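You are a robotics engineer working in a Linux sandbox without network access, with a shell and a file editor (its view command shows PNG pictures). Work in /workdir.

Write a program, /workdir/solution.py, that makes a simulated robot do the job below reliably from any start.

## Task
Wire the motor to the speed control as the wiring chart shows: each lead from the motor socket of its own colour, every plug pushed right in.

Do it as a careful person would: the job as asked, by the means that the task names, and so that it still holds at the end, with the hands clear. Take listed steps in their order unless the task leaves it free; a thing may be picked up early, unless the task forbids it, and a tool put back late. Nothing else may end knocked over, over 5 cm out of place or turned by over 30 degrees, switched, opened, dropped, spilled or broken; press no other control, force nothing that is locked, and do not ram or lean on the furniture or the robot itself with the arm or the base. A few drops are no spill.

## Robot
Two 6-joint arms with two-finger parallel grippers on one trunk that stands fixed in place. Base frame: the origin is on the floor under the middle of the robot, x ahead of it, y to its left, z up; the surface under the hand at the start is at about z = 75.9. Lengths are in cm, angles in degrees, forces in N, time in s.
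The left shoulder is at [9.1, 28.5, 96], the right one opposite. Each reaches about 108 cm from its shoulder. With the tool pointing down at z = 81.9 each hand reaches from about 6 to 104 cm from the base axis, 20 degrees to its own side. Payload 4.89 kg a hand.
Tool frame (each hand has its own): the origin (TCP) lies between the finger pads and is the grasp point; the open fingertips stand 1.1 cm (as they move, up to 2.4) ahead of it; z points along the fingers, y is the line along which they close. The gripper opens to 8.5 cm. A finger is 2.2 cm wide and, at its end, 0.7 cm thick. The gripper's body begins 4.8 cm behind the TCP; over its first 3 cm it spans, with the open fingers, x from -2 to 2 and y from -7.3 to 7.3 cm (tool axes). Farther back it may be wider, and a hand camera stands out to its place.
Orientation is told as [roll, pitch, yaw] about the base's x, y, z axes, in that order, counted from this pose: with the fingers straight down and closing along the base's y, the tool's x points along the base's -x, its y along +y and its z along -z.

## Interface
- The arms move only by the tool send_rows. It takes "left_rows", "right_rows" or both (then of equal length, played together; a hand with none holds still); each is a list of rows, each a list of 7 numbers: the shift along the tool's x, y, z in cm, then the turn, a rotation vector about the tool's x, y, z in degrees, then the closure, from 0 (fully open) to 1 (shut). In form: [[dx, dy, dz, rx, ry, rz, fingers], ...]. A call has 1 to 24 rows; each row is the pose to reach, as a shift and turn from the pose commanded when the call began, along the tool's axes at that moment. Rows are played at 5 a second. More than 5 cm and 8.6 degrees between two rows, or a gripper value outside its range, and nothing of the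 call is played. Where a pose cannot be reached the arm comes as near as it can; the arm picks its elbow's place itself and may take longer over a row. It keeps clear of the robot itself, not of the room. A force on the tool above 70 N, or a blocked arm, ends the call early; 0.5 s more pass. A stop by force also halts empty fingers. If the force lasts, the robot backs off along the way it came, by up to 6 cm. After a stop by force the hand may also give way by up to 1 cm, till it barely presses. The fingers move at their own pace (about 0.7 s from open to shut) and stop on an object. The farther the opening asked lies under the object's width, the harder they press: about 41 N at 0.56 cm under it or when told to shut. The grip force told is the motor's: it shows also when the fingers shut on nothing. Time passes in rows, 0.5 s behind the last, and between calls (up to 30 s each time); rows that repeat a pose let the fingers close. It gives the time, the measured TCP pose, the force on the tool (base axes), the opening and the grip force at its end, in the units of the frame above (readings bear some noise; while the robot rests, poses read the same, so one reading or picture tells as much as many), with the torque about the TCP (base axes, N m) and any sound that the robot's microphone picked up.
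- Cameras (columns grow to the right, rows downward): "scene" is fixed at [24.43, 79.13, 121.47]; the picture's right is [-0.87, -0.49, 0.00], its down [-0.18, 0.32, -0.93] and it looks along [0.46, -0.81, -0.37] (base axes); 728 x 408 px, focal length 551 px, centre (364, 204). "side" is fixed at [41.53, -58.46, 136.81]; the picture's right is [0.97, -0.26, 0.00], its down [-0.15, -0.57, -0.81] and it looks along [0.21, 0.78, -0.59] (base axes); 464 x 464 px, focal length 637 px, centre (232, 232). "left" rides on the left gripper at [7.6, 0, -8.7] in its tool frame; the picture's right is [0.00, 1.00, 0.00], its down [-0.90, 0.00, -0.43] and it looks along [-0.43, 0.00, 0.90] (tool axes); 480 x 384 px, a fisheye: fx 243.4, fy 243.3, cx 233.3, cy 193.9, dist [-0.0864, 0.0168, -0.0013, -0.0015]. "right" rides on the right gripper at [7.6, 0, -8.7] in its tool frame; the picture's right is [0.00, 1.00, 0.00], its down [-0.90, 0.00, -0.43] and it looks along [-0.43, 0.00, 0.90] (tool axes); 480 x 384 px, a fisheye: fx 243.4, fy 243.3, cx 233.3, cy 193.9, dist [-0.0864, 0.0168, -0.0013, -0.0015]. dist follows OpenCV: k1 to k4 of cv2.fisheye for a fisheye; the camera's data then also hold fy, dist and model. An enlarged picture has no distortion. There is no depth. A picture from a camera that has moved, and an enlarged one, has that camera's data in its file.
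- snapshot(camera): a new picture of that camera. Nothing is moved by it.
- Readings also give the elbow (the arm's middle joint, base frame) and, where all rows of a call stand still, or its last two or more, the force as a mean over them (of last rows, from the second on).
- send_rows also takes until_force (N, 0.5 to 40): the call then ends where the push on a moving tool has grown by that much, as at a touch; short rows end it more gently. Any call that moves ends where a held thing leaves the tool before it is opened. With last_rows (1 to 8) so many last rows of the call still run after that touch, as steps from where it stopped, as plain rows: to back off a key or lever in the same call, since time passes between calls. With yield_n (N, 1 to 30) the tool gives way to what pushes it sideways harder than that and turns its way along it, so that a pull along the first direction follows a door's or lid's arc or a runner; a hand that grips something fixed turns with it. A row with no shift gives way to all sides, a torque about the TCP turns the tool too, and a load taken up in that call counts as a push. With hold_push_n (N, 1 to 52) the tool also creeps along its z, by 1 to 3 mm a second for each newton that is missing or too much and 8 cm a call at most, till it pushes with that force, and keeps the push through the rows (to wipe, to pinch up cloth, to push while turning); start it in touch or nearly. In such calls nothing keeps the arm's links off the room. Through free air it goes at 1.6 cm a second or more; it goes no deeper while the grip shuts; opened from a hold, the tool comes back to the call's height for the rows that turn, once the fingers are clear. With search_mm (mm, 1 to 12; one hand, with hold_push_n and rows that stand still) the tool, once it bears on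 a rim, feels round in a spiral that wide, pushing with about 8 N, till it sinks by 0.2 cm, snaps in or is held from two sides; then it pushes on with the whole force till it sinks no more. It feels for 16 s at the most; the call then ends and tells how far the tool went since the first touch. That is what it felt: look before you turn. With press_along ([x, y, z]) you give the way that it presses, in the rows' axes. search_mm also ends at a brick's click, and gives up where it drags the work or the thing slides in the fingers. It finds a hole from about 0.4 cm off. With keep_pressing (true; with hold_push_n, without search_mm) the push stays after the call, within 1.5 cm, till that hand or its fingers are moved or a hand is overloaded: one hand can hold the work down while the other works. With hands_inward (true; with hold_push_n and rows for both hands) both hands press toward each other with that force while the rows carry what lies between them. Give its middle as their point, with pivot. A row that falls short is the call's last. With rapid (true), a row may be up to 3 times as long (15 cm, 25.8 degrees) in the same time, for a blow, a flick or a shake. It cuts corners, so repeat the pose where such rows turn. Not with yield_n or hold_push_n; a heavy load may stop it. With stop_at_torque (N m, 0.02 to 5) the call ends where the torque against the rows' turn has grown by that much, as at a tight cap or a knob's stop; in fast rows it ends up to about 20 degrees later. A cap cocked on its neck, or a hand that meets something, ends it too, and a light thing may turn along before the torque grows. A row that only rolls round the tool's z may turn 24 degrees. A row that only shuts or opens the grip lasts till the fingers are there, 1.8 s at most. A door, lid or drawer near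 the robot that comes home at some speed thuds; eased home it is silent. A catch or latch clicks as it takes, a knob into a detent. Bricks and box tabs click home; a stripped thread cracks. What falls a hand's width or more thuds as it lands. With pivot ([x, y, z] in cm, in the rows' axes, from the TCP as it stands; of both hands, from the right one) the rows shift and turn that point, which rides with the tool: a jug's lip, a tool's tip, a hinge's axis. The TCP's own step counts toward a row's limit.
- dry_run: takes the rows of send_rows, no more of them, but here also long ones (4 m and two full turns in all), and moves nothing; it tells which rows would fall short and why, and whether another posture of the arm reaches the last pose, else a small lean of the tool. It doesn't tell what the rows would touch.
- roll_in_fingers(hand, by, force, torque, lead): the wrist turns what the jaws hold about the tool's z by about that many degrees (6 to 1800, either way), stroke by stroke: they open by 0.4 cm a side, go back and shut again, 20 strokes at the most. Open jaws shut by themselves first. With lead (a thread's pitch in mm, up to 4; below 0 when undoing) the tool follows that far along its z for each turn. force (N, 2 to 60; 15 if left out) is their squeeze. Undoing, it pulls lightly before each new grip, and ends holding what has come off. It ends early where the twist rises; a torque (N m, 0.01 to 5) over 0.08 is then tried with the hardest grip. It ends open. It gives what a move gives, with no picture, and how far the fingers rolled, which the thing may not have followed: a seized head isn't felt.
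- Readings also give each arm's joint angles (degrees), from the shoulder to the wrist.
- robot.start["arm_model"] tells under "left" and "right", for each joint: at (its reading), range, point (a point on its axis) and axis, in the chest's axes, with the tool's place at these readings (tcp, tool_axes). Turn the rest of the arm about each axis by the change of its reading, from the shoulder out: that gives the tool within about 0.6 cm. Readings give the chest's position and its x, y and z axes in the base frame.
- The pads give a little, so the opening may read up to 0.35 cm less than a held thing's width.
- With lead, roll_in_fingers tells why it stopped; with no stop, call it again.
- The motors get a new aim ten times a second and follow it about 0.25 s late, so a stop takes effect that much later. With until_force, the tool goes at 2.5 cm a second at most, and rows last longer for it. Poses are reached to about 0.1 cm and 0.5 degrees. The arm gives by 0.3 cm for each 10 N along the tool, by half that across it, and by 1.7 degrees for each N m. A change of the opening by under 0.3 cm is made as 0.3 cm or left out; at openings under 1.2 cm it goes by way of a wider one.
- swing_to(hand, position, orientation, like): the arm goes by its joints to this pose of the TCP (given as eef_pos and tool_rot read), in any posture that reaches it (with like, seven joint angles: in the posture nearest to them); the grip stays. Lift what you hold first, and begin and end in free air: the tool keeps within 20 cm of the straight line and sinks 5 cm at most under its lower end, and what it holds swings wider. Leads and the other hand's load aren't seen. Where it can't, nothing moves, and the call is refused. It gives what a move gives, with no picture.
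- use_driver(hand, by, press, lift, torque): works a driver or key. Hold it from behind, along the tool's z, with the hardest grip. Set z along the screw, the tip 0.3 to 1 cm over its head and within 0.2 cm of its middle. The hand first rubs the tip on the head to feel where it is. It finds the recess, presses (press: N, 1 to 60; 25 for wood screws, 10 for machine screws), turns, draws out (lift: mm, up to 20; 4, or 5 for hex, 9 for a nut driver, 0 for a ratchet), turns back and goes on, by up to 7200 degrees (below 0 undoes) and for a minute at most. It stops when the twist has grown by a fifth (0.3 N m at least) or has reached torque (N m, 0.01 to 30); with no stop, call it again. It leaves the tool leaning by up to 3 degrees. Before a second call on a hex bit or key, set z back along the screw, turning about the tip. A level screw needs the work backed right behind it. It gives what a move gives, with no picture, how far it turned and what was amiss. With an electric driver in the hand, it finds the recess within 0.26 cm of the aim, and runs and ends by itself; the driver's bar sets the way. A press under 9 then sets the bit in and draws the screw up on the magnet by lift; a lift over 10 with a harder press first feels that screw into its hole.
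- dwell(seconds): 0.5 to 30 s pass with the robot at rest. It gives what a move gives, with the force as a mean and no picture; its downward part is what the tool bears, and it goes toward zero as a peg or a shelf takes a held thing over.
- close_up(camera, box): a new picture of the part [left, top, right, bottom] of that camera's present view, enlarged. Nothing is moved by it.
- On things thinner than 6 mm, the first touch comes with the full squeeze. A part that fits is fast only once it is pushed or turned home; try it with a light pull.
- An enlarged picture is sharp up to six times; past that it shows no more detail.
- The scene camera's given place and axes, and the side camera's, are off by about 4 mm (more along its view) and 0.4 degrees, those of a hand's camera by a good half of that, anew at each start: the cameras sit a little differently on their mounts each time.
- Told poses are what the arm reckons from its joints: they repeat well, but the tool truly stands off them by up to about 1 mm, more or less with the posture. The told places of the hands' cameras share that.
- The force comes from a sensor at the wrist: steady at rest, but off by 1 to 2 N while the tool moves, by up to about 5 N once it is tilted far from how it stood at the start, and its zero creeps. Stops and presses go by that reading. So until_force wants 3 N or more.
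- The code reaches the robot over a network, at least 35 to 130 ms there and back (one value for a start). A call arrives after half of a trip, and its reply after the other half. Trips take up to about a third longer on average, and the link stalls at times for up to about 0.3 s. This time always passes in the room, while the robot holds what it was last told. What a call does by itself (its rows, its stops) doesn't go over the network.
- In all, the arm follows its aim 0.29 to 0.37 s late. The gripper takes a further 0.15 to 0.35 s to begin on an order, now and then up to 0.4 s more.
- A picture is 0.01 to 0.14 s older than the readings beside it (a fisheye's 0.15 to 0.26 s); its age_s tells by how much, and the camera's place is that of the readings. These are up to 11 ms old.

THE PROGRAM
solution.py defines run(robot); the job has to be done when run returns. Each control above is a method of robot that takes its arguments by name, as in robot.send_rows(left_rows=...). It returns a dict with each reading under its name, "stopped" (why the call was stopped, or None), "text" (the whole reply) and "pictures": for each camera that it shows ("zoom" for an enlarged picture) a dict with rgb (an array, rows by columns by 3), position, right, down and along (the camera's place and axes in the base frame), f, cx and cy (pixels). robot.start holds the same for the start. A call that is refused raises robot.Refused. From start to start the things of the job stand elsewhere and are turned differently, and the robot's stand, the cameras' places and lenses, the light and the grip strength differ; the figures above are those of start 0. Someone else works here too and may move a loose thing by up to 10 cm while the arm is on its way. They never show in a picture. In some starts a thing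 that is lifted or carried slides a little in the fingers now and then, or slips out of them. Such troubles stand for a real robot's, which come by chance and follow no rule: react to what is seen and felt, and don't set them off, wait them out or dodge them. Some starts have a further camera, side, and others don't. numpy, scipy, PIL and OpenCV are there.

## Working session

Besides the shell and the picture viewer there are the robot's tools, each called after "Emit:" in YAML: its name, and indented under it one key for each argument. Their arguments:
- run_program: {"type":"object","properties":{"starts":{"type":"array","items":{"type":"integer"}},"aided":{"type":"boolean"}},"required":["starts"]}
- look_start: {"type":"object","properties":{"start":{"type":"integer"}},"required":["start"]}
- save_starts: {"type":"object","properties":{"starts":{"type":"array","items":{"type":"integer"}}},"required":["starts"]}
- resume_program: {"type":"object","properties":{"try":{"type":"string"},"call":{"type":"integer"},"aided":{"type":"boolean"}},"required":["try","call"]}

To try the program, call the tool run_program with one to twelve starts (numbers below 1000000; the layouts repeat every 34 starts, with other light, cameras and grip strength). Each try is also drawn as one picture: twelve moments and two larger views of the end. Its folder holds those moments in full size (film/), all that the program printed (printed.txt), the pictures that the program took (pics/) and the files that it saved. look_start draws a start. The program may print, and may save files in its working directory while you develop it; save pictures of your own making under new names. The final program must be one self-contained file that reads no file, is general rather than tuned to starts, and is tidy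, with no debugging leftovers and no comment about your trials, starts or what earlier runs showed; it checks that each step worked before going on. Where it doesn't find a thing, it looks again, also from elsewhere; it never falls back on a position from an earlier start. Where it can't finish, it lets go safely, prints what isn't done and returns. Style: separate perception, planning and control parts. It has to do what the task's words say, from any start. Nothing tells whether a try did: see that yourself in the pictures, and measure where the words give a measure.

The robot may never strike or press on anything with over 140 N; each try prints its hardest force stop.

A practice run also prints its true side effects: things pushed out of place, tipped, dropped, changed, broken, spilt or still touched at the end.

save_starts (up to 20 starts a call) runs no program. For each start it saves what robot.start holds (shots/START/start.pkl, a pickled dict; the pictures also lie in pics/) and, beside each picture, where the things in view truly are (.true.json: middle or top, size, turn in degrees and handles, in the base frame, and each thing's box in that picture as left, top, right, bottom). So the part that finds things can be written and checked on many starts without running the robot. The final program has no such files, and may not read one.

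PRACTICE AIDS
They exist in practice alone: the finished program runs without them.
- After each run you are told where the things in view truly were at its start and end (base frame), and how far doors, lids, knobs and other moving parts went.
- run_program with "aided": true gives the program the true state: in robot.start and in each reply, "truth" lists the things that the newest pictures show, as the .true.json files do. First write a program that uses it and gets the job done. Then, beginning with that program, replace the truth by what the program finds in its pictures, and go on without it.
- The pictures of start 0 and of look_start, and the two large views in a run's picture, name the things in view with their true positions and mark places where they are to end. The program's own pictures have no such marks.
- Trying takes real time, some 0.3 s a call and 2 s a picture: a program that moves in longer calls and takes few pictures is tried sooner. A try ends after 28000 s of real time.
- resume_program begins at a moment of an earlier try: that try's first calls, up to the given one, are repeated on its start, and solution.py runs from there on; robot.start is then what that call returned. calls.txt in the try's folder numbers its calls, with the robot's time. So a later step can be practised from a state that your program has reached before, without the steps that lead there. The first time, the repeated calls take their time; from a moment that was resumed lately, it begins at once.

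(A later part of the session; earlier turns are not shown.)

```bash
cd /workdir && cat src/60_plan.py src/70_arm.py
```

```text
# The gripper's outline as (height over the fingertips, half its width, how far it stands out beyond a pad).
GRIPPER_OUTLINE = np.array([(0, 1.1, 0.65), (0.6, 1.1, 0.7), (0.9, 1.1, 1.25), (3.6, 1.1, 1.3), (3.9, 1.55, 2.0),
                            (4.3, 1.55, 2.7), (5.2, 1.55, 3.3), (7.0, 1.55, 4.1), (7.3, 2.0, 4.3), (9.3, 2.0, 5.4),
                            (10.0, 3.8, 5.4), (27.0, 4.5, 4.0)])
OVER_CORDS = 0.47


@dataclass
class Socket:
    """Its frame lies in the mouth of the hole, with x into the box; the last fields tell of its loose plug."""
    box: str
    colour: str
    frame: Frame
    filled: bool = False
    tries: int = 0
    plug_on_edge: bool = False
    last_seen: Frame = None

    @property
    def seat(self):
        """Where a plug is when it is pushed right in."""
        return self.frame.moved(-BODY_HALF_LENGTH)

    def depth_of(self, plug):
        """How far the pin of a plug with this frame is past the mouth."""
        return self.seat.inner(plug.origin)[0] + PIN_LENGTH


@dataclass
class Grasp:
    """The hand comes down `entry` cm before its place and slides back to it; `grip` is the plug in the hand."""
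    hand: Frame
    grip: Frame
    opening: float
    cost: float
    entry: float = 0.0

    @property
    def way_in(self):
        landing = self.hand.moved(self.entry)
        return [landing.moved(0, 0, 7.3), landing, self.hand]


def booth(control):
    """The tall test booth that stands behind the speed control and to its left."""
    return Block(control, (8.5, 40), (11, 70), (0, 70))


def fixtures(boxes):
    """The boxes, and beside them the motor with its shaft and the test booth."""
    motor = boxes["motor"]
    return [*(Block(box, (0, BOX_DEPTH), (-BOX_HALF_WIDTH, BOX_HALF_WIDTH), (0, BOX_HEIGHT)) for box in boxes.values()),
            Block(motor, (0.6, 10), (-20.6, -11.4), (0, 9.5)), Block(motor, (-1.8, 1), (-16.7, -15.4), (4.4, 5.6)),
            booth(boxes["control"])]


def rod(frame, back, front, radius):
    return Block(frame, (back, front), (-radius, radius), (-radius, radius))


def plug_solid(frame):
    """A plug's body with its sleeve."""
    return rod(frame, -BODY_HALF_LENGTH - SLEEVE_LENGTH, BODY_HALF_LENGTH, BODY_HALF_WIDTH)


def snags(loose, sockets):
    """Thin things that a finger had better not come down on: pins, and the stiff start of cords that are plugged in."""
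    return ([rod(plug.frame, 0, BODY_HALF_LENGTH + PIN_LENGTH, CORD_RADIUS) for plug in loose]
            + [rod(socket.seat, -5.5, 0, 2 * CORD_RADIUS) for socket in sockets if socket.filled])


def gripper_points(opening):
    """Points all over the outside of the gripper and its camera, in the hand's frame."""
    height = np.concatenate([np.arange(0, 10, 0.35), np.arange(10, 27, 1.5)])[:, None, None]
    width, out = (np.interp(height, GRIPPER_OUTLINE[:, 0], GRIPPER_OUTLINE[:, k]) for k in (1, 2))
    across = np.array([-1, -0.5, -1e-3, 1e-3, 0.5, 1])
    points = np.stack(np.broadcast_arrays(np.linspace(-1, 1, 5)[:, None] * width,
                                          across * out + np.sign(across) * opening / 2, height - FINGER_REACH), -1)
    camera = list(itertools.product((-10.5, -7.5, -4.5), (-2.5, 0, 2.5), (CAMERA_ABOVE - 1.5,)))
    return np.vstack([points.reshape(-1, 3), camera])


def clearance(hand, opening, solids):
    points = hand.outer(gripper_points(opening))
    return min((solid.distance(points) for solid in solids), default=np.inf)


def holding_pose(plug, grip):
    """The hand pose that puts a plug in this place, if it is held as `grip` in the hand's frame."""
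    return plug.holding(grip.inverse())


def grip_of(about=0.0, lean=0.0, offset=-0.25, depth=BODY_HALF_WIDTH - OVER_CORDS):
    """A plug in the frame of a hand that is turned about it and leans forward.

    The fingertips are `offset` before the plug's middle and `depth` under it.
    """
    return Frame(np.array([-offset, 0, depth - FINGER_REACH]), turn("y", lean) @ turn("z", -about))


def side_grasps(plug, least_lean, view):
    """Ways to take a lying plug by its sides; a hand that rolls or leans gets nearer to a box."""
    approaches = [(lean, 0) for lean in (0, 6, 12, 24)]
    if abs(plug.frame.axes[2, 0]) < 0.01:
        approaches += [(0, entry) for entry in (2.0, 3.5, -2.5)]
    for about, roll, offset, opening, (lean, entry) in itertools.product(
            (0, 180), (0, 7, -7, 14, -14, 20, -20), (-0.25, 0.1, -0.7), (2.4, 1.9), approaches):
        corner = [opening / 2 + 0.62, FINGER_HALF_WIDTH - offset] @ np.sin(np.radians([abs(roll), lean]))
        if corner > 0.75:
            continue
        grip = grip_of(about, lean, offset, min(BODY_HALF_WIDTH - OVER_CORDS, 0.55 - corner))
        hand = holding_pose(Frame(plug.frame.origin, plug.frame.axes @ turn("x", roll)), grip)
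        cost = (about / 20 + (roll / 10) ** 2 + (lean / 11) ** 2 + 4 * (lean < least_lean)
                + abs(offset + 0.25) + (2.4 - opening) + cords_in_the_way(plug, hand.moved(entry), opening, view))
        if entry:
            cost += 1.2 + 0.1 * abs(entry) + 0.5 * (entry < 0)
        yield Grasp(hand, grip, opening, cost, entry)


def end_grasps(plug):
    """Ways to pinch the two ends of a plug's body, over its pin and sleeve: good enough to shift it."""
    for about, askew, lean, offset in itertools.product((90, -90), (0, 5, -5, 11, -11), (0, 7, 14, 21, 28),
                                                        (0, -0.3, -0.55, -0.8, -1.05)):
        if (FINGER_HALF_WIDTH - offset) * np.sin(np.radians(lean)) < 0.75:
            grip = grip_of(about, lean, offset, -0.12)
            hand = holding_pose(Frame(plug.frame.origin, plug.frame.axes @ turn("z", askew)), grip)
            yield Grasp(hand, grip, 3.8, 7 + (askew / 4.5) ** 2 + (lean / 20) ** 2 + 2 * offset ** 2)


def plan_grasp(plug, socket, reach, solids, thin, view):
    """The best way to take a lying plug for its socket, or None; after several tries other ways get their turn.

    A plug that lies on an edge turns flat against the pads only if the hand is well rolled.
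    """
    chance, scatter = np.random.default_rng(socket.tries), np.clip(1.5 * (socket.tries - 1), 0, 6)
    options, best = [*end_grasps(plug), *side_grasps(plug, lean_to_reach(reach, socket) or 0, view)], None
    for grasp in options:
        by_sides, rolled = grasp.grip.axes[0, 0] > 0.5, abs(grasp.hand.axes[2, 1]) > 0.3
        grasp.cost += chance.uniform(0, scatter) + 20 * (by_sides and socket.tries % 5 == 4)
        grasp.cost += 10 * (socket.plug_on_edge and not rolled)
    for grasp in sorted(options, key=lambda grasp: grasp.cost):
        if best is not None and grasp.cost >= best.cost:
            break
        if all(reach.allows(pose) and clearance(pose, grasp.opening, solids) > 0.12 for pose in grasp.way_in[::-1]):
            grasp.cost += 4 * any(clearance(pose, grasp.opening, thin) < 0.1 for pose in grasp.way_in[1:])
            best = grasp if best is None or grasp.cost < best.cost else best
    return best


def cords_in_the_way(plug, hand, opening, view):
    """A cost for other leads' cords that lie between the pads or under the fingertips."""
    others = [colour for colour in COLOURS if colour != plug.colour]
    along = np.linspace(-1.3, 1.3, 14)[:, None]
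    over = view.strength(others, hand.point(along, np.linspace(-0.5, 0.5, 6), -FINGER_REACH))
    beside = np.linspace(0.9, opening / 2 + 0.7, 6)
    under = view.strength(others, hand.point(along, np.concatenate([beside, -beside]), -FINGER_REACH))
    return 20 * float(over.mean()) + float(under.mean())


def lean_to_reach(reach, socket):
    """How far the hand has to lean forward to get a plug to this socket; None if it is too far off."""
    for lean, spare in ((0, 0.8), (6, 0.8), (12, 0.0)):
        if all(reach.allows(holding_pose(socket.seat.moved(0, 0, z), grip_of(lean=lean)), spare) for z in (0, 1)):
            return lean
    return None


def can_insert(reach, socket, grip, solids):
    """Whether a plug that sits in the hand like this can be pushed home."""
    hand = holding_pose(socket.seat, grip)
    tips = grip.inner([0, 0, -FINGER_REACH])
    return (grip.axes[0, 0] > 0.92 and socket.frame.axes[:, 0] @ hand.axes[:, 2] < 0.11
            and tips[0] > -1.7 and tips[2] < 0.3 and reach.allows(hand) and clearance(hand, 1.3, solids) > 0.05)


def pair_up(plugs, sockets):
    """Gives each loose plug an empty socket of its colour, so that the two ends of a lead do not cross."""
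    pairs = []
    for colour in COLOURS:
        empty = [s for s in sockets if s.colour == colour and not s.filled]
        loose = [p for p in plugs if p.colour == colour][:len(empty)]
        if loose:
            apart = [[np.sum((p.frame.origin - s.frame.origin) ** 2) for s in empty] for p in loose]
            pairs += [(loose[i], empty[j]) for i, j in zip(*linear_sum_assignment(apart))]
    return pairs


def partner_of(socket, sockets):
    """The socket for the other end of the same lead."""
    return next(s for s in sockets if s.colour == socket.colour and s is not socket)


def overshadow(socket, place, sockets):
    """How much a filled socket and the cord that arches out of it keep the hand from a place on the bench."""
    # Between its two sockets a cord forms half an ellipse that sinks to the bench in the middle.
    half_span = socket.frame.inner(partner_of(socket, sockets).frame.origin)[1] / 2
    depth = np.sqrt(max(2 * ((CORD_LENGTH - 1) / np.pi) ** 2 - half_span ** 2, 1.0))
    angle = np.linspace(0, np.pi / 2, 15)
    arch = socket.frame.point(-4 - depth * np.sin(angle), half_span * (1 - np.cos(angle)))
    nearness = np.exp(-(np.linalg.norm((arch - place)[:, :2], axis=1) / 2.8) ** 2) * (1 - 0.35 * angle)
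    x, y, _ = socket.frame.inner(place)
    overhang = ramp(x, -8.0, -6.5) * (1 - ramp(abs(y), *((3.9, 5.0) if x > -4.0 else (2.3, 3.6))))
    return 3 * nearness.max() + 10 * overhang


def hindrance(socket, plug, sockets):
    """How much harder a plug is to take if this socket is filled first."""
    x, y, _ = socket.frame.inner(plug.frame.origin)
    # A plug may yet be swept toward the box when the other end of its lead is moved.
    adrift = socket.colour != plug.colour and not any(s.filled for s in sockets if s.colour == plug.colour)
    swept = adrift * ramp(x, -10.0, -6.0) * (1 - ramp(abs(y), 5.0, 9.0))
    # The other end of the socket's own lead is dragged along and swings out toward the bench's edge.
    drag = max(np.hypot(x, y) - CORD_LENGTH + 1, 0)
    brink = (socket.colour == plug.colour) * ramp(0.25 * drag - x, 13.0, 19.0)
    # Any cord that moves may push a plug off that lies right at the edge.
    teetering = ramp(-x, BENCH_FRONT - 1.9, BENCH_FRONT - 1.0)
    # A white plug is hard to see in a cord's shadow.
    shade = overshadow(socket, plug.frame.origin, sockets) * (1.4 if plug.colour == "white" else 1.0)
    return float(shade + 2 * swept + 4 * brink + 15 * teetering)


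def next_pair(pairs, sockets):
    """The plug and socket to begin with, so that what is plugged in hinders the rest least."""
    count, colours = len(pairs), [plug.colour for plug, _ in pairs]
    cost = np.array([[hindrance(socket, plug, sockets) for plug, _ in pairs] for _, socket in pairs])
    for i, j in itertools.product(range(count), repeat=2):
        # Other things being equal, the leads next to the boxes come first, and those that fail wait.
        (plug, socket), (later_plug, later_socket) = pairs[i], pairs[j]
        nearer = (later_plug.frame.origin - plug.frame.origin) @ socket.frame.axes[:, 0] > 0
        cost[i, j] += 0.1 * nearer + 2.0 * max(socket.tries - later_socket.tries - 3, 0)
    # A lead that is begun lies on top of the others, which may throw its loose end off the bench.
    risk = [0.4 + 1.5 * ramp(-socket.frame.inner(plug.frame.origin)[0], 9.0, 14.0) for plug, socket in pairs]
    best = {(): (0.0, None)}
    for size in range(1, count + 1):
        for group in itertools.combinations(range(count), size):
            left = [colours[k] for k in group]
            begun = [k for k in group if left.count(colours[k]) == 1 or pairs[k][1].tries]
            options = []
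            for first in group:
                rest = tuple(k for k in group if k != first)
                waiting = sum(risk[k] for k in begun if colours[k] != colours[first])
                options.append((cost[first, list(rest)].sum() + waiting + best[rest][0], first))
            best[group] = min(options)
    return pairs[best[tuple(range(count))][1]]


def free_spots(plug, bench, view, sockets):
    """Places to lay a plug down with its pin not toward the robot, the best first.

    A good place is clear of other leads, near, far from the bench's edge and does not push or pull the plug's cord.
    """
    yaw = bench.yaw + np.clip(wrap(plug.frame.yaw - bench.yaw), -90, 90)
    others = [colour for colour in COLOURS if colour != plug.colour]
    anchors = [s.frame.point(-5) for s in sockets if s.filled and s.colour == plug.colour]
    body, around = (np.meshgrid(np.linspace(-2.4, 2.8, 18), np.linspace(-half, half, 10)) for half in (0.9, 1.9))
    options = []
    for x, y in itertools.product(np.arange(-16, -5.9, 0.5), np.arange(-24, 25, 1.5)):
        spot = Frame.level(bench.point(x, bench.inner(plug.frame.origin)[1] + y, BODY_HALF_WIDTH), yaw)
        under, beside = (view.strength(others, spot.point(*part)).mean() for part in (body, around))
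        way = np.linalg.norm(spot.origin - plug.frame.origin)
        shade = sum(overshadow(socket, spot.origin, sockets) for socket in sockets if socket.filled)
        strain = sum(max(np.linalg.norm(spot.origin - anchor) - CORD_LENGTH + 2, 0) for anchor in anchors)
        options.append((25 * under + 5 * beside + shade + 2 * strain + 0.08 * way + 0.2 * abs(y)
                        + 0.4 * max(-x - 11, 0), spot))
    return [spot for _, spot in sorted(options, key=lambda option: option[0])]


def haul_poses(cord, socket, partner):
    """Hand poses that pinch a cord at the bench's edge, lift its hanging end over the bench and lay that down.

    The plug comes to lie on the outer side of its lead's other socket, where no other cords are.
    """
    pinch = holding_pose(cord, grip_of(offset=0, depth=0.05))
    outward = np.sign(socket.frame.inner(partner.frame.origin)[1])
    high, low = (partner.frame.point(x, outward * y, z - SOCKET_HEIGHT) for x, y, z in ((-6, 9, 21), (-12, -7, 7)))
    return [pinch, pinch.moved(1, 0, 7), Frame(high, pinch.axes), Frame.level(low, socket.frame.yaw - 90 * outward)]


# ======================================================================================
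# Control
# ======================================================================================

SAFE_Z, CARRY_Z = BENCH_Z + 13.0, BENCH_Z + 9.8
MAX_TRIES = 45
# How like a plug a thing must look, at first and after each search that found none.
LIKENESS = (0.5, 0.36, 0.24, 0.18, 0.18)
# From this likeness on a thing is taken for a plug without doubt, and is remembered.
CLEAR_SIGHT = 0.65
# A pin that has gone in this far is surely in the hole.
PAST_RIM = 0.55
# Places (sideways, up) to try the pin at, and the steps (push, pitch) of rocking it in.
PROBES = ((0, 0.04), (0, 0.18), (0, -0.1), (0, 0.32), (0.15, 0.08), (-0.15, 0.08), (0, -0.25))
ROCKING = ((0.4, 0), (0.8, -1.2), (0.85, -2.5), (0.85, -3.8), (0.85, -2), (0.85, 0), (0.85, 2), (0.85, 3.8),
           (0.85, 2), (0.85, 0), (0.65, 0))


class Arm:
    """One arm with its gripper and camera."""

    def __init__(self, robot, side):
        self.robot, self.side, self.reading = robot, side, robot.start
        chest = Frame(np.array(robot.start["chest position"]), np.array(robot.start["chest axes"]).T)
        self.reach = Reach(robot.start["arm_model"][side], chest)
        self.lens = Picture(robot.start["pictures"][side])
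        self.mount = self.pose.relative(self.lens.frame)
        self.mount_error = np.zeros(6)
        self.closure = 1 - min(self.opening / FULL_OPENING, 1.0)
        self.sightings, self.sounds = [], ""

    @property
    def pose(self):
        return Frame(np.array(self.reading[self.side + "_eef_pos"]),
                     turn("xyz", self.reading[self.side + "_tool_rot"]))

    @property
    def opening(self):
        return self.reading[self.side + "_grip_width"]

    def hears(self, sound):
        """Whether this sound was heard since it was last asked for."""
        heard, self.sounds = sound in self.sounds, self.sounds.replace(sound, "")
        return heard

    def _listen(self, reply):
        self.sounds += "".join(line for line in reply["text"].splitlines() if line.startswith("heard"))
        return reply

    def _steps(self, start, goal, step):
        """Poses from start to goal; the wrist turns the way that its range allows."""
        yaw = wrap(goal.yaw - start.yaw)
        twist = self.reach.twist(goal) - self.reach.twist(start)
        yaw += 360 * round((twist - yaw) / 360)
        lean = turn("z", -start.yaw) @ start.axes
        change = Rotation.from_matrix(lean.T @ turn("z", -goal.yaw) @ goal.axes).as_rotvec()
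        angle = abs(yaw) + np.degrees(np.linalg.norm(change))
        count = int(max(np.linalg.norm(goal.origin - start.origin) / step, angle / 7.5)) + 1
        return [Frame(self.reach.round_shoulder(start.origin, goal.origin, t),
                      turn("z", start.yaw + t * yaw) @ lean @ Rotation.from_rotvec(t * change).as_matrix())
                for t in np.arange(1, count + 1) / count]

    def _path(self, goals, step):
        path = [self.pose]
        for goal in goals:
            path += self._steps(path[-1], goal, step)
        return path

    def _rows(self, start, poses):
        local = [start.relative(pose) for pose in poses]
        return {self.side + "_rows": [
            [*(TOOL_IN_HAND @ p.origin).tolist(),
             *(TOOL_IN_HAND @ Rotation.from_matrix(p.axes).as_rotvec(degrees=True)).tolist(),
             float(self.closure)] for p in local]}

    def move(self, *goals, step=3.5, settle=0, **options):
        """Goes through the poses, `step` cm a row; tells whether nothing stopped it."""
        path = self._path(goals, step)
        path += [path[-1]] * settle
        for first in range(0, len(path) - 1, 22):
            rows = self._rows(path[first], path[first + 1:first + 23])
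            self.reading = self._listen(self.robot.send_rows(**rows, **options))
            if self.reading["stopped"]:
                return False
        return True

    def go(self, *goals, **options):
        """Like move, through free air; tells whether the hand got there."""
        return self.move(*goals, **options) and self.is_at(goals[-1])

    def travel(self, goal, **options):
        """Goes to a pose by a way that keeps the fingers over everything on the bench."""
        low = [pose for pose in (self.pose, goal) if pose.origin[2] < SAFE_Z - 0.5]
        return self.go(*(pose.shifted(UP * (SAFE_Z - pose.origin[2])) for pose in low), goal, **options)

    def park(self):
        rest = Frame.level([38, np.copysign(38, self.reach.shoulder[1]), BENCH_Z + 30], 0)
        if not self.is_at(rest):
            self.travel(rest)

    def is_at(self, goal):
        miss = self.pose.relative(goal)
        return np.linalg.norm(miss.origin) < 0.5 and Rotation.from_matrix(miss.axes).magnitude() < 0.04

    def open_to(self, opening):
        """Sets the opening that the fingers take with the next move."""
        self.closure = 1 - opening / FULL_OPENING

    def grip(self, opening):
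        self.open_to(opening)
        self.move(self.pose, settle=2)

    def release(self, opening=None):
        """Opens the fingers a little and draws the hand back."""
        self.grip(opening or max(self.opening + 0.9 * (self.closure == 1), 2.2))
        self.go(self.pose.moved(0, 0, 7))

    @property
    def holds_plug(self):
        """Whether the shut fingers stand as far apart as a plug is wide or long."""
        return self.closure == 1 and (abs(self.opening - 2 * BODY_HALF_WIDTH) < 0.2
                                      or abs(self.opening - 2 * BODY_HALF_LENGTH) < 0.35)

    def look(self, points):
        """An enlarged picture that shows these points, with the camera's corrected place."""
        local = self.pose.holding(self.mount).inner(np.reshape(points, (-1, 3)))
        slopes = np.clip(local[:, :2] / np.maximum(local[:, 2:], 1.0), -1.3, 1.3)
        low, high = slopes.min(0), slopes.max(0)
        corners = self.lens.pixels(np.array([[x, y, 1.0] for x in (low[0], high[0]) for y in (low[1], high[1])]))
        size = self.lens.rgb.shape[1::-1]
        top_left = np.clip(corners.min(0), 0, np.subtract(size, 40))
        bottom_right = np.clip(corners.max(0), top_left + 40, size)
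        box = [int(round(v)) for v in (*top_left, *bottom_right)]
        picture = Picture(self._listen(self.robot.close_up(camera=self.side, box=box))["pictures"]["zoom"])
        picture.told = picture.frame
        picture.frame = remounted(picture.told, self.mount_error)
        return picture
```

```bash
cd /workdir && cat src/30_boxes.py src/50_reach.py; cat dev/build.py dev/odd.py dev/v.py
```

```text
def find_motor_box(picture, control):
    """The motor's terminal box, which stands in line with the speed control, or None."""
    step = 0.2
    y, z = np.meshgrid(np.arange(-50, 50, step), np.arange(2.4, 5.7, step))
    face, inside = picture.sample(control.point(0, y, z))
    face = cv2.blur(face, (6, 6))
    strength = {colour: value * inside for colour, value in hues(face).items()}
    stride = round(SOCKET_PITCH / step)
    row = lambda image: np.stack([np.roll(image, -k * stride, 1) for k in range(-2, 3)])
    score = sum(row(value).max(0) for value in strength.values())
    score -= 0.5 * np.maximum(row(sum(strength.values())).sum(0) - 3, 0)
    score[:, np.abs(y[0]) < 2 * BOX_HALF_WIDTH] = 0
    discs = row(face)
    fits = np.zeros_like(score)
    for i, j in zip(*np.nonzero(score > 2.0)):
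        fits[i, j] = score[i, j] * name_colours(discs[:, i, j])[1]
    fits = cv2.blur(fits, (5, 5))
    if fits.max() < 0.8:
        return None
    return control.moved(0, y.flat[fits.argmax()])


def socket_points(box):
    return box.point(0, SOCKET_PITCH * np.arange(-2, 3), SOCKET_HEIGHT)


def edge_field(flat, step):
    """A flattened picture's edges as complex numbers that point to the bright side, up to 1 long."""
    grey = cv2.GaussianBlur(np.log(flat.mean(-1) + 20), (0, 0), 0.04 / step)
    dy, dx = np.gradient(grey, step)
    return (dx + 1j * dy) / (np.hypot(dx, dy) + 0.5)


def ring_response(edges, radius, width, step, order):
    """For each place, how well edges follow a circle round it; order 2 takes either side as bright."""
    half = int((radius + 2.5 * width) / step) + 1
    v, u = np.mgrid[-half:half + 1, -half:half + 1] * step
    ring = np.exp(-0.5 * ((np.hypot(u, v) - radius) / width) ** 2)
    ring = ring / ring.sum() * np.exp(1j * order * np.arctan2(v, u))
    edges = edges ** order
    return cv2.filter2D(edges.real, -1, ring.real) + cv2.filter2D(edges.imag, -1, ring.imag)


def peak(score):
    """The row and column of a score's maximum, to a fraction of a cell, and the maximum."""
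    index = np.array(np.unravel_index(score.argmax(), score.shape))
    place = index.astype(float)
    for axis, unit in enumerate(np.eye(score.ndim, dtype=int)):
        if 0 < index[axis] < score.shape[axis] - 1:
            low, top, high = (score[tuple(index + k * unit)] for k in (-1, 0, 1))
            place[axis] += 0.5 * (high - low) / max(2 * top - low - high, 1e-9)
    return place, float(score.max())


def find_sockets(picture, box, leeway):
    """Where the five sockets appear (pixels) and how clearly, given the box to within `leeway`."""
    step = 0.04
    y, z = np.meshgrid(np.arange(-275, 276) * step, SOCKET_HEIGHT + np.arange(-90, 91) * step)
    face, inside = picture.sample(box.point(0, y, z))
    edges = edge_field(face, step) * inside
    response = ring_response(edges, DISC_RADIUS, 0.07, step, 2) + ring_response(edges, HOLE_RADIUS, 0.03, step, 1)
    stride, far, near = round(SOCKET_PITCH / step), round(leeway / step), round(0.35 / step)
    tolerant = ndimage.maximum_filter(response, near)
    total = sum(np.roll(tolerant, k * stride, 1) for k in range(-2, 3))
    total = cv2.blur(total, (near, near))[90 - far:91 + far, 275 - far:276 + far]
    row, column = np.round(peak(total)[0]).astype(int) + [90 - far, 275 - far]
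    pixels, clarity = [], []
    for k in range(-2, 3):
        top, left = row - near, column + k * stride - near
        (i, j), value = peak(response[top:top + 2 * near + 1, left:left + 2 * near + 1])
        pixels.append(picture.project(box.point(0, y[0, 0] + (left + j) * step, z[0, 0] + (top + i) * step)))
        clarity.append(value)
    return np.array(pixels), np.array(clarity)


@dataclass
class Sighting:
    """The sockets of one box in one picture of a hand's camera."""
    box: str
    picture: Picture
    told: Frame
    pixels: np.ndarray
    clear: np.ndarray


def remounted(camera, error):
    """The camera's frame, corrected by a shift and a small turn in its own axes."""
    return camera.holding(Frame(error[:3], Rotation.from_rotvec(error[3:], degrees=True).as_matrix()))


def fit_survey(sightings, guesses):
    """The boxes' frames and the camera's mounting error that explain the sightings, and the misfit."""
    names = sorted({s.box for s in sightings})

    def unpack(values):
        boxes = {name: Frame.level([x, y, BENCH_Z + values[6]], yaw)
                 for name, (x, y, yaw) in zip(names, values[7:].reshape(-1, 3))}
        return boxes, values[:6]

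    def misses(values):
        boxes, error = unpack(values)
        return np.concatenate([
            ((s.picture.pixels(remounted(s.told, error).inner(socket_points(boxes[s.box]))) - s.pixels)
             / s.picture.focal)[s.clear].ravel() for s in sightings])

    spread = np.array([0.25, 0.25, 0.3, 0.25, 0.25, 0.25, 0.08])
    start = np.concatenate([np.zeros(7)] + [[*guesses[n].origin[:2], guesses[n].yaw] for n in names])
    values = least_squares(lambda v: np.concatenate([misses(v) / 0.001, v[:7] / spread]), start,
                           loss="soft_l1", f_scale=2.0).x
    return *unpack(values), float(np.sqrt(np.mean(misses(values) ** 2)))


def socket_colours(picture, box):
    """The colours of a box's five sockets from right to left, and how sure that is."""
    angle, radius = np.meshgrid(np.linspace(0, 2 * np.pi, 24), [0.55, 0.7, 0.85])
    return name_colours([np.median(picture.sample(box.point(
        0, k * SOCKET_PITCH + radius * np.cos(angle), SOCKET_HEIGHT + radius * np.sin(angle)))[0], axis=(0, 1))
        for k in range(-2, 3)])


def lettering(picture, points):
    """A printed word, cut to its outline and scaled to a standard size."""
    grey = cv2.GaussianBlur(picture.sample(points)[0].mean(-1), (0, 0), 1.0)
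    ink = np.maximum(1 - grey / np.percentile(grey, 85, axis=1, keepdims=True), 0)
    labels, _ = ndimage.label(ink > 0.45 * ink.max())
    middle = labels[labels.shape[0] * 2 // 5:labels.shape[0] * 3 // 5]
    rows, columns = np.nonzero(np.isin(labels, middle[middle > 0]) if middle.any() else labels >= 0)
    word = cv2.resize(ink[rows.min():rows.max() + 1, columns.min():columns.max() + 1], (48, 14),
                      interpolation=cv2.INTER_AREA)
    word = cv2.GaussianBlur(word, (0, 0), 1.0)
    word -= word.mean()
    return word.ravel() / max(np.linalg.norm(word), 1e-6)


def read_chart(picture, control):
    """The lead colour for each of the speed control's sockets from right to left, and how sure.

    Each colour patch has a terminal's name printed under it, which is matched with
    the names printed over the sockets.
    """
    colours, sureness = name_colours(chart_patches(picture, control))
    across, up = np.meshgrid(np.arange(1.6, -1.6, -0.04), np.arange(0.62, -0.62, -0.04))
    on_chart = [lettering(picture, control.point(NAME_SETBACK + up, k * SOCKET_PITCH + across, BOX_HEIGHT))
                for k in range(-2, 3)]
    on_face = [lettering(picture, control.point(0, k * SOCKET_PITCH + across, NAME_HEIGHT + up))
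               for k in range(-2, 3)]
    likeness = np.array(on_face) @ np.array(on_chart).T
    sockets, patches = linear_sum_assignment(-likeness)
    return [colours[p] for p in patches], min(sureness, float(likeness[sockets, patches].min()))


# ======================================================================================
# Planning
# ======================================================================================
# A hand's frame lies at the TCP with x forward (away from the camera), y left and z up
# when the fingers point down, so it is level with a plug that it holds.

TOOL_IN_HAND = np.diag([-1.0, 1.0, -1.0])
CAMERA_BEHIND, CAMERA_ABOVE = 7.6, 8.7
FINGER_REACH, FINGER_HALF_WIDTH, FULL_OPENING = 2.4, 1.1, 8.53


class Reach:
    """Which hand poses an arm can take with its elbow up and its wrist clear of tall obstacles."""

    def __init__(self, model, chest):
        points, axes = np.array(model["point"]), np.array(model["axis"])
        self.shoulder = chest.outer(points[0])
        self.span = sum(np.linalg.norm(np.cross(points[i + 1] - points[i], axes[1]))
                        for i in (2, 3))
        self.wrist_link = (points[6] - points[5]) @ axes[5]
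        wrist = points[5] + self.wrist_link * axes[5]
        self.wrist_link = abs(self.wrist_link)
        self.hand_link = np.linalg.norm(wrist - model["tcp"])
        self.offset = (wrist - points[0]) @ axes[1]
        self.obstacles = []

    def _posture(self, hand):
        """The plane of the upper arm and forearm, and the wrist's joints from the forearm to the hand."""
        last = hand.point(0, 0, self.hand_link)
        radius = max(np.linalg.norm((last - self.shoulder)[:2]), abs(self.offset) + 1e-3)
        plane = Frame.level(self.shoulder, heading(last - self.shoulder) - np.degrees(np.arcsin(self.offset / radius)))
        link = np.cross(plane.axes[:, 1], hand.axes[:, 2])
        middle = last - self.wrist_link * link / np.linalg.norm(link)
        return plane, np.array([middle - self.offset * plane.axes[:, 1], middle, last])

    def margin(self, hand):
        """By how much the pose stays clear of the stretched and of the folded arm, and of the obstacles."""
        plane, wrist = self._posture(hand)
        out, _, up = plane.inner(wrist[0])
        return min(self.span - 0.8 - np.hypot(out, up), np.hypot(out, up) - 17.0, out - 2.0,
                   *(obstacle.distance(wrist) - 6.5 for obstacle in self.obstacles))

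    def twist(self, hand):
        """The angle of the last joint, which has about half a turn each way."""
        return wrap(hand.yaw - self._posture(hand)[0].yaw)

    def round_shoulder(self, start, goal, share):
        """A point of the line from start to goal, pushed outward where that line cuts close by the shoulder."""
        point = start + share * (goal - start)
        radius, *ends = (np.linalg.norm((p - self.shoulder)[:2]) for p in (point, start, goal))
        outward = (point - self.shoulder) * [1, 1, 0] / radius
        return point + outward * max(min(*ends, 33.0) - radius, 0.0)

    def allows(self, hand, spare=0.0):
        return self.margin(hand) > spare and abs(self.twist(hand)) < 170


def camera_at(point, yaw, lean=0.0):
    """The hand pose that puts its camera at a point, with the fingers leaning forward by `lean`."""
    return Frame(np.array(point), turn("z", yaw) @ turn("y", -lean)).moved(CAMERA_BEHIND, 0, -CAMERA_ABOVE)


def survey_poses(box):
    """Three views of a box's face from different sides; together they show the camera's offset."""
    return [camera_at(box.point(-15, 0, 23), box.yaw, 24),
            camera_at(box.point(-14.5, 6, 24), box.yaw - 35), camera_at(box.point(-14.5, -6, 24), box.yaw + 35)]


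def overview_pose(reach, bench, y, lean=0.0):
    """A pose for looking down on the leads from as near to `y` along the boxes as the arm gets."""
    for shift, back in sorted(itertools.product(range(-30, 31, 3), (-19, -14, -24)),
                              key=lambda option: abs(option[0]) + 0.5 * abs(option[1] + 19)):
        pose = camera_at(bench.point(back, y + shift, 36), bench.yaw, lean)
        if reach.allows(pose, 1.0):
            return pose
    return None


def close_view_pose(reach, frame, height, solids):
    """A pose with the camera as straight over a frame, and as well in line with it, as the arm gets."""
    options = itertools.product((0, 45, -45, 90, -90, 135, -135, 180), (0, 4, -4, 8, -8), (0, 4, -4, 8, -8))
    for yaw, x, y in sorted(options, key=lambda option: abs(option[0]) + 40 * np.hypot(*option[1:])):
        pose = camera_at([*frame.point(x, y)[:2], BENCH_Z + height], frame.yaw + yaw)
        if reach.allows(pose, 0.5) and clearance(pose, 2.4, solids) > 1.0:
            return pose
    return None


import glob,sys,re
t=''.join(open(f).read() for f in sorted(glob.glob('/workdir/src/*.py'))).rstrip()+'\n'
clean=''.join(l for l in t.splitlines(True) if not re.match(r'\s*log\(',l))
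open('/workdir/dev/sol.py','w').write(clean)
if sys.argv[1:]:
    for f in sys.argv[1:]: t+='\n\n'+open(f).read()
else: t=clean
open('/workdir/solution.py','w').write(t)
"""prints only the tries that were not plain sailing"""
import sys,re,glob
for d in sys.argv[1:]:
    T=open(d+'/log.txt').read().split('NEXT')
    print('==',d[5:],len(T)-1,'tries', open(d+'/printed.txt').read()[:300].strip() if glob.glob(d+'/printed.txt') else '')
    short=[]
    for i,b in enumerate(T[1:]):
        tag=T[i].rsplit('\n',1)[-1].split()[1]
        L=[re.sub(r'^\d+ #\d+ *','',l) for l in b.split('\n')[:-1]]
        tilt=[float(l.split()[1]) for l in L if l.startswith('tilt')]; tl='(t%d)'%tilt[0] if tilt else ''
        L=[l for l in L if not l.startswith(('plugs','hidden','close','seats','outline','tilt'))]
        keys=[l.split()[0] for l in L[1:]]
        if keys.count('push')==1 and keys.count('probe')<=2 and keys.count('hole')==1 and 'rock' not in keys and 'spot' not in keys and 'True' in L[-1] and 'push' in L[-1]:
            m=re.search(r'\[\S+ (\S+) (\S+)',L[1]); short.append(('p2' if keys.count('probe')==2 else '.')+('h' if keys.count('held')>1 else '')+('e' if float(m.group(2)) else '')+tl); continue
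        if keys==['grasp','down','grip','spot','carry'] and 'True' in L[-1]: short.append('S'+tl); continue
        if keys==['grasp','down','grip','FAULT']: short.append('DROP'+tl); continue
        if 'FAULT' in keys and keys.count('hole')==1 and keys[-1]=='FAULT': short.append(L[-1].split()[1].upper()+tl); continue
        s=' | '.join(l[:130] for l in L if not re.match(r'second|carry True [13]\.\d+ None|! heard: snap$',l))
        s=re.sub(r'-?0\.00\b','0',s); s=re.sub(r'(\d\.\d)0\b',r'\1',s).replace(' False','').replace('<[0.25 0 -2.22]|[0 0 0]>','')
        s=re.sub(r'; the commanded[^|]*','',s).replace('the force on the tool changed by as much as was asked','FORCE'); s=re.sub(r'stopped in row (\d+) \(\w+ hand\):',r'@\1',s)
        s=re.sub(r'probe \S+ \S+ \[(\S+) \S+ (\S+)\]( True)? \| ',r'p\2:\1 ',s); s=re.sub(r'(spot) <\[(\S+ \S+)[^>]*>',r'\1 \2',s)
        print(tag,tl,s); short.append('X')
    print('  ',*short)
import sys,re; sys.path.insert(0,'/workdir/dev')
from lp import *
F=[glob.glob('/workdir/runs/%s/%03d*.pkl'%(r,k))[0] for r,ks in [(a.split(':')[0],map(int,a.split(':')[1].split(','))) for a in sys.argv[1:]] for k in ks]
ims=[cv2.resize(u8(lp(f).rgb),(320,320),interpolation=cv2.INTER_AREA) for f in F]
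for im,f in zip(ims,F): cv2.putText(im,f.split('/')[-1][:14],(2,12),0,0.45,(255,0,255),1)
while len(ims)%4: ims.append(ims[0]*0)
cv2.imwrite('/workdir/v/a.png',np.vstack([np.hstack(ims[i:i+4]) for i in range(0,len(ims),4)])[...,::-1])
```

```bash
cd /workdir && python3 dev/odd.py runs/036_start151 runs/036_start124 | cut -c1-700; grep -E "NEXT|hidden|close|outline|plugs" runs/036_start151/log.txt | cut -c1-420
```

```text
== 036_start151 14 tries 
#66    [whi -11.5 -29.9 -88 0.65] motor 0
#84    [yel -14.1 -34.1 -70 1.09] motor 0 | grasp right [2.4 0 0 ] | down [0 0.03 0.01] | grip 1.28 38.8 | held [0.09 0.02 0.06 -0.86] 1.14 | hole 0 1.29 | p-0.07:0.52 push 1.47 True | haul white None
#101    [whi -11.5 -29.9 -88 0.65] motor 1 | haul white None
#116    [whi -11.5 -29.9 -88 0.65] motor 2
   . S .(t-2) .h . .h . . X . X X X .he(t-3)
== 036_start124 16 tries 
#41 (t-9)   [bla -9.2 1.5 -90 0.65] control 0 | grasp right [3.8 7.0 0 <[0 0 -2.52]|[0 0 -90]>] | down [0.08 0.02 -0.49] True | grip 0.68 14.1
#46 (t1)   [bla -8.0 2.7 89 0.8] control 1 | grasp right [2.4 0.37 0 ] | down [0.04 -0.02 0] | grip 1.51 27.0
#51 (t12)   [bla -8.0 0.8 -100 0.7] control 2 | grasp right [1.9 8.89 0 <[-0.1 0 -2.39]|[20 0 0]>] | down [0.01 0.07 -0.02] | grip 1.4 26.9 | held [-0.26 0.14 -0.05 -4.04] 0.35 True | held [-0.3 0.18 -0.03 -14.33] 0.35 True | held [-0.29 0.19 -0.03 -14.19] 0.34 True | spot -13.0 2.83
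#59 (t-15)   [red -13.2 7.5 87 0.83] control 1 | grasp right [2.4 0.26 0 ] | down [-0.02 0.03 0.03] | grip 1.31 26.8 | held [-0.07 0 -0.03 10.38] 1.03 | held [-0.06 0.02 -0.03 10.63] 1.01 | held [-0.08 0.01 -0.03 9.62] 1.0 | hole 0.03 1.25 | p0.03:0.02 p0.15:0.02 p-0.07:0.02 p0.3:0.01 p0.1:0.02 p0.06:0.01 p-0.26:0.01 held [0.55 -0.04 -0.79 4.86] 1.08 | held [0.13 -0.06 -0.34 9.77] 1.08 | held [0.14 -0.05 -0.34 9.74] 1.08 | hole 0.02 1.12 | p-0.11:0.5 push 1.5 True
   .h S S .h(t-6) X X X X .(t0) S .(t-1) . . . . .
30 #9 plugs  [blu -7.5 10.6 90 1.07; blu -5.9 -30.6 -88 1.05; bla -10.8 -39.5 -90 1.04; yel -14.7 -32.0 -88 1.01; yel -16.8 9.1 91 1.00; red -3.3 10.6 90 0.97; red -1.8 -30.5 -88 0.94; bla -8.0 1.8 80 0.82; whi -11.7 11.2 90 0.81; whi -11.5 -29.9 -89 0.76; bla -18.0 -49.8 -178 0.55; bla -5.0 -49.8 0 0.53]
30 #9 hidden  []
30 #9 NEXT  [blu -5.9 -30.6 -88 1.05] motor 0
35 #10 close  [red -1.9 -30.2 -88 1.13; blu -5.9 -30.2 -88 1.11; whi -11.8 -29.7 -87 0.89; bla -10.6 -36.8 90 0.47]
35 #10 outline [blu -5.9 -30.2 -87 1.11] 1.89
74 #15 plugs  [yel -16.6 9.1 91 1.07; bla -10.8 -39.5 -90 1.03; red -3.2 10.8 90 1.02; blu -6.9 13.0 99 1.02; yel -14.7 -32.0 -88 1.01; red -1.8 -30.5 -88 0.95; bla -8.2 1.6 81 0.95; whi -11.7 11.4 90 0.82; whi -11.6 -30.0 -89 0.81; bla -4.8 -49.8 6 0.56; bla -18.0 -50.0 -173 0.54]
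74 #15 hidden  []
74 #15 NEXT  [red -1.8 -30.5 -88 0.95] motor 0
80 #16 close  [red -1.9 -30.2 -87 1.10]
80 #16 outline [red -2.0 -30.2 -87 1.10] 1.91
103 #19 plugs  [red -3.1 10.5 90 1.08; red -5.9 -30.6 -89 1.08; bla -10.8 -39.5 -90 1.07; yel -16.6 9.1 91 1.06; blu -6.9 13.0 99 1.05; yel -14.7 -32.0 -88 1.00; bla -8.2 1.6 81 0.98; whi -11.7 11.4 90 0.82; whi -11.5 -29.9 -89 0.78; bla -4.8 -50.0 -3 0.57; bla -18.1 -50.0 -172 0.52]
103 #19 hidden  []
103 #19 NEXT  [red -5.9 -30.6 -89 1.08] motor 1
108 #20 close  [red -5.9 -30.3 -88 1.09; whi -11.7 -29.6 -88 0.90; bla -10.6 -37.0 90 0.47]
108 #20 outline [red -5.9 -30.3 -88 1.09] 1.90
146 #26 plugs  [red -3.5 8.2 68 1.06; blu -6.9 13.0 99 1.05; yel -14.7 -32.0 -88 1.04; yel -16.6 9.1 91 1.01; bla -10.8 -39.5 -90 0.98; bla -8.2 1.6 81 0.89; whi -11.7 11.4 90 0.82; whi -11.5 -29.9 -89 0.82; bla -5.1 -49.8 -2 0.58]
146 #26 hidden  []
146 #26 NEXT  [bla -8.2 1.6 81 0.89] control 0
151 #27 close  [bla -8.1 1.5 81 1.00; red -3.7 7.6 -89 0.65]
151 #27 outline [bla -8.3 1.4 83 1.00] 1.74
191 #34 plugs  [blu -6.6 14.7 68 1.03; yel -16.8 9.3 91 1.02; yel -14.7 -32.0 -88 0.99; red -3.5 7.5 56 0.96; bla -10.8 -39.6 -91 0.94; whi -11.7 11.4 90 0.84; whi -11.5 -29.4 81 0.64; bla -5.2 -49.8 -5 0.58; bla -18.0 -50.0 -173 0.53]
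195 #36 plugs  [blu -6.6 14.7 68 1.03; yel -16.8 9.3 91 1.02; yel -14.7 -31.7 -88 1.01; red -3.5 7.5 56 0.96; bla -10.8 -39.6 -91 0.94; whi -11.7 11.4 90 0.84; whi -11.7 -29.6 -90 0.72; bla -19.8 -13.0 89 0.59; bla -5.2 -49.8 -5 0.58; bla -18.0 -50.0 -173 0.53; bla 2.5 -33.2 161 0.52]
195 #36 hidden  []
195 #36 NEXT  [bla -10.8 -39.6 -91 0.94] motor 0
200 #37 close  [bla -10.8 -39.3 -92 1.04]
200 #37 outline [bla -10.8 -39.2 -95 1.04] 1.84
237 #42 plugs  [yel -16.6 9.1 91 1.03; blu -6.6 14.5 68 1.02; yel -14.7 -31.8 -88 0.96; red -3.5 7.3 57 0.91; whi -11.7 11.4 90 0.82; whi -11.6 -30.0 -88 0.71]
237 #42 hidden  []
237 #42 NEXT  [red -3.5 7.3 57 0.91] control 0
246 #43 close  [red -3.5 7.2 54 0.97; blu -6.7 14.5 68 0.77]
246 #43 outline [red -3.6 7.3 54 0.97] 1.88
287 #50 plugs  [yel -14.7 -31.8 -88 1.09; yel -16.6 9.3 91 1.02; blu -6.9 13.6 62 0.99; whi -11.5 -29.9 -88 0.89; whi -11.5 11.4 90 0.83]
287 #50 hidden  []
287 #50 NEXT  [blu -6.9 13.6 62 0.99] control 0
291 #51 close  [blu -7.2 13.1 62 1.00; whi -11.8 10.9 84 0.80]
291 #51 outline [blu -7.2 13.3 63 1.00] 1.81
327 #56 plugs  [yel -14.7 -31.8 -88 1.08; yel -16.6 9.3 91 1.03; whi -11.5 -29.9 -88 0.90; whi -11.5 11.2 90 0.81]
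327 #56 hidden  []
327 #56 NEXT  [whi -11.5 11.2 90 0.81] control 0
332 #57 close  [yel -16.7 9.0 90 1.09; whi -11.7 10.9 89 0.71]
332 #57 outline [whi -11.7 11.0 90 0.71] 1.72
367 #62 plugs  [yel -14.7 -31.8 -88 1.09; yel -16.6 9.3 91 1.02]
375 #64 plugs  [yel -14.7 -31.8 -88 1.09; yel -16.6 9.3 91 1.02]
381 #66 plugs  [yel -14.7 -31.8 -88 1.09; yel -16.6 9.3 91 1.02]
381 #66 hidden  [whi -11.5 -29.9 -88 0.65]
381 #66 NEXT  [whi -11.5 -29.9 -88 0.65] motor 0
387 #67 close  [yel -14.8 -31.7 -87 0.94]
387 #67 outline [whi -11.1 -29.3 94 0.30] 0.50
392 #70 plugs  [yel -14.7 -31.8 -89 1.10; yel -16.5 9.1 91 0.95]
400 #72 plugs  [yel -14.7 -31.8 -89 1.10; yel -16.5 9.1 91 0.95]
407 #74 plugs  [yel -14.7 -31.8 -89 1.10; yel -16.6 8.9 92 0.96]
407 #74 hidden  []
407 #74 NEXT  [yel -16.6 8.9 92 0.96] control 0
411 #75 close  [yel -16.7 9.0 92 1.03]
411 #75 outline [yel -16.7 9.0 92 1.03] 1.92
448 #80 plugs  [yel -14.1 -34.1 -70 1.09]
456 #82 plugs  [yel -14.1 -34.1 -70 1.09]
463 #84 plugs  [yel -14.1 -34.1 -70 1.09]
463 #84 hidden  []
463 #84 NEXT  [yel -14.1 -34.1 -70 1.09] motor 0
469 #85 close  [yel -14.2 -33.9 -70 1.12; bla -20.1 -38.0 -70 0.56]
469 #85 outline [yel -14.2 -33.9 -70 1.12] 1.76
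504 #90 plugs  []
508 #92 plugs  []
514 #94 plugs  []
514 #94 hidden  []
517 #97 plugs  []
525 #99 plugs  []
531 #101 plugs  []
531 #101 hidden  [whi -11.5 -29.9 -88 0.65]
531 #101 NEXT  [whi -11.5 -29.9 -88 0.65] motor 1
537 #102 close  [whi -11.8 -25.0 -77 0.38]
537 #102 outline [whi -11.2 -29.4 91 0.30] 0.50
542 #105 plugs  []
550 #107 plugs  []
556 #109 plugs  []
556 #109 hidden  []
559 #112 plugs  [whi -11.7 -25.4 -71 0.28]
567 #114 plugs  [whi -11.7 -25.4 -71 0.28]
573 #116 plugs  [whi -11.7 -25.4 -71 0.28]
573 #116 hidden  [whi -11.5 -29.9 -88 0.65]
573 #116 NEXT  [whi -11.5 -29.9 -88 0.65] motor 2
579 #117 close  [whi -11.7 -25.2 -77 0.47; yel -9.7 -26.1 139 0.26; yel -10.4 -23.4 111 0.25; bla -11.1 -24.4 -28 0.24; yel -5.2 -29.1 -27 0.22; bla -5.0 -25.8 -179 0.22; whi -8.9 -25.9 0 0.21; bla -7.8 -26.1 -179 0.20]
579 #117 outline [whi -11.1 -29.4 96 0.30] 0.48
584 #120 plugs  [whi -11.7 -25.4 -71 0.28]
592 #122 plugs  [whi -11.7 -25.4 -71 0.28]
599 #124 plugs  [whi -11.7 -25.4 -71 0.28]
599 #124 hidden  []
599 #124 NEXT  [whi -11.7 -25.4 -71 0.28] motor 3
604 #125 close  [bla -20.0 -22.5 -71 0.68; whi -11.9 -25.0 -72 0.39; bla -14.7 -21.3 -61 0.29; bla -18.9 -24.5 -54 0.26; bla -5.8 -26.4 -2 0.25; yel -11.2 -24.4 -83 0.25; bla -12.9 -23.6 -41 0.24; yel -12.5 -20.4 119 0.22; yel -6.5 -30.7 -51 0.22; red -6.4 -21.8 -20 0.22; whi -9.2 -26.4 -8 0.21; red -11.3 -19.3 148 0.20; yel -10.3 -26.5 132 0.20]
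604 #125 outline [whi -11.8 -25.1 -73 0.39] 1.34
```

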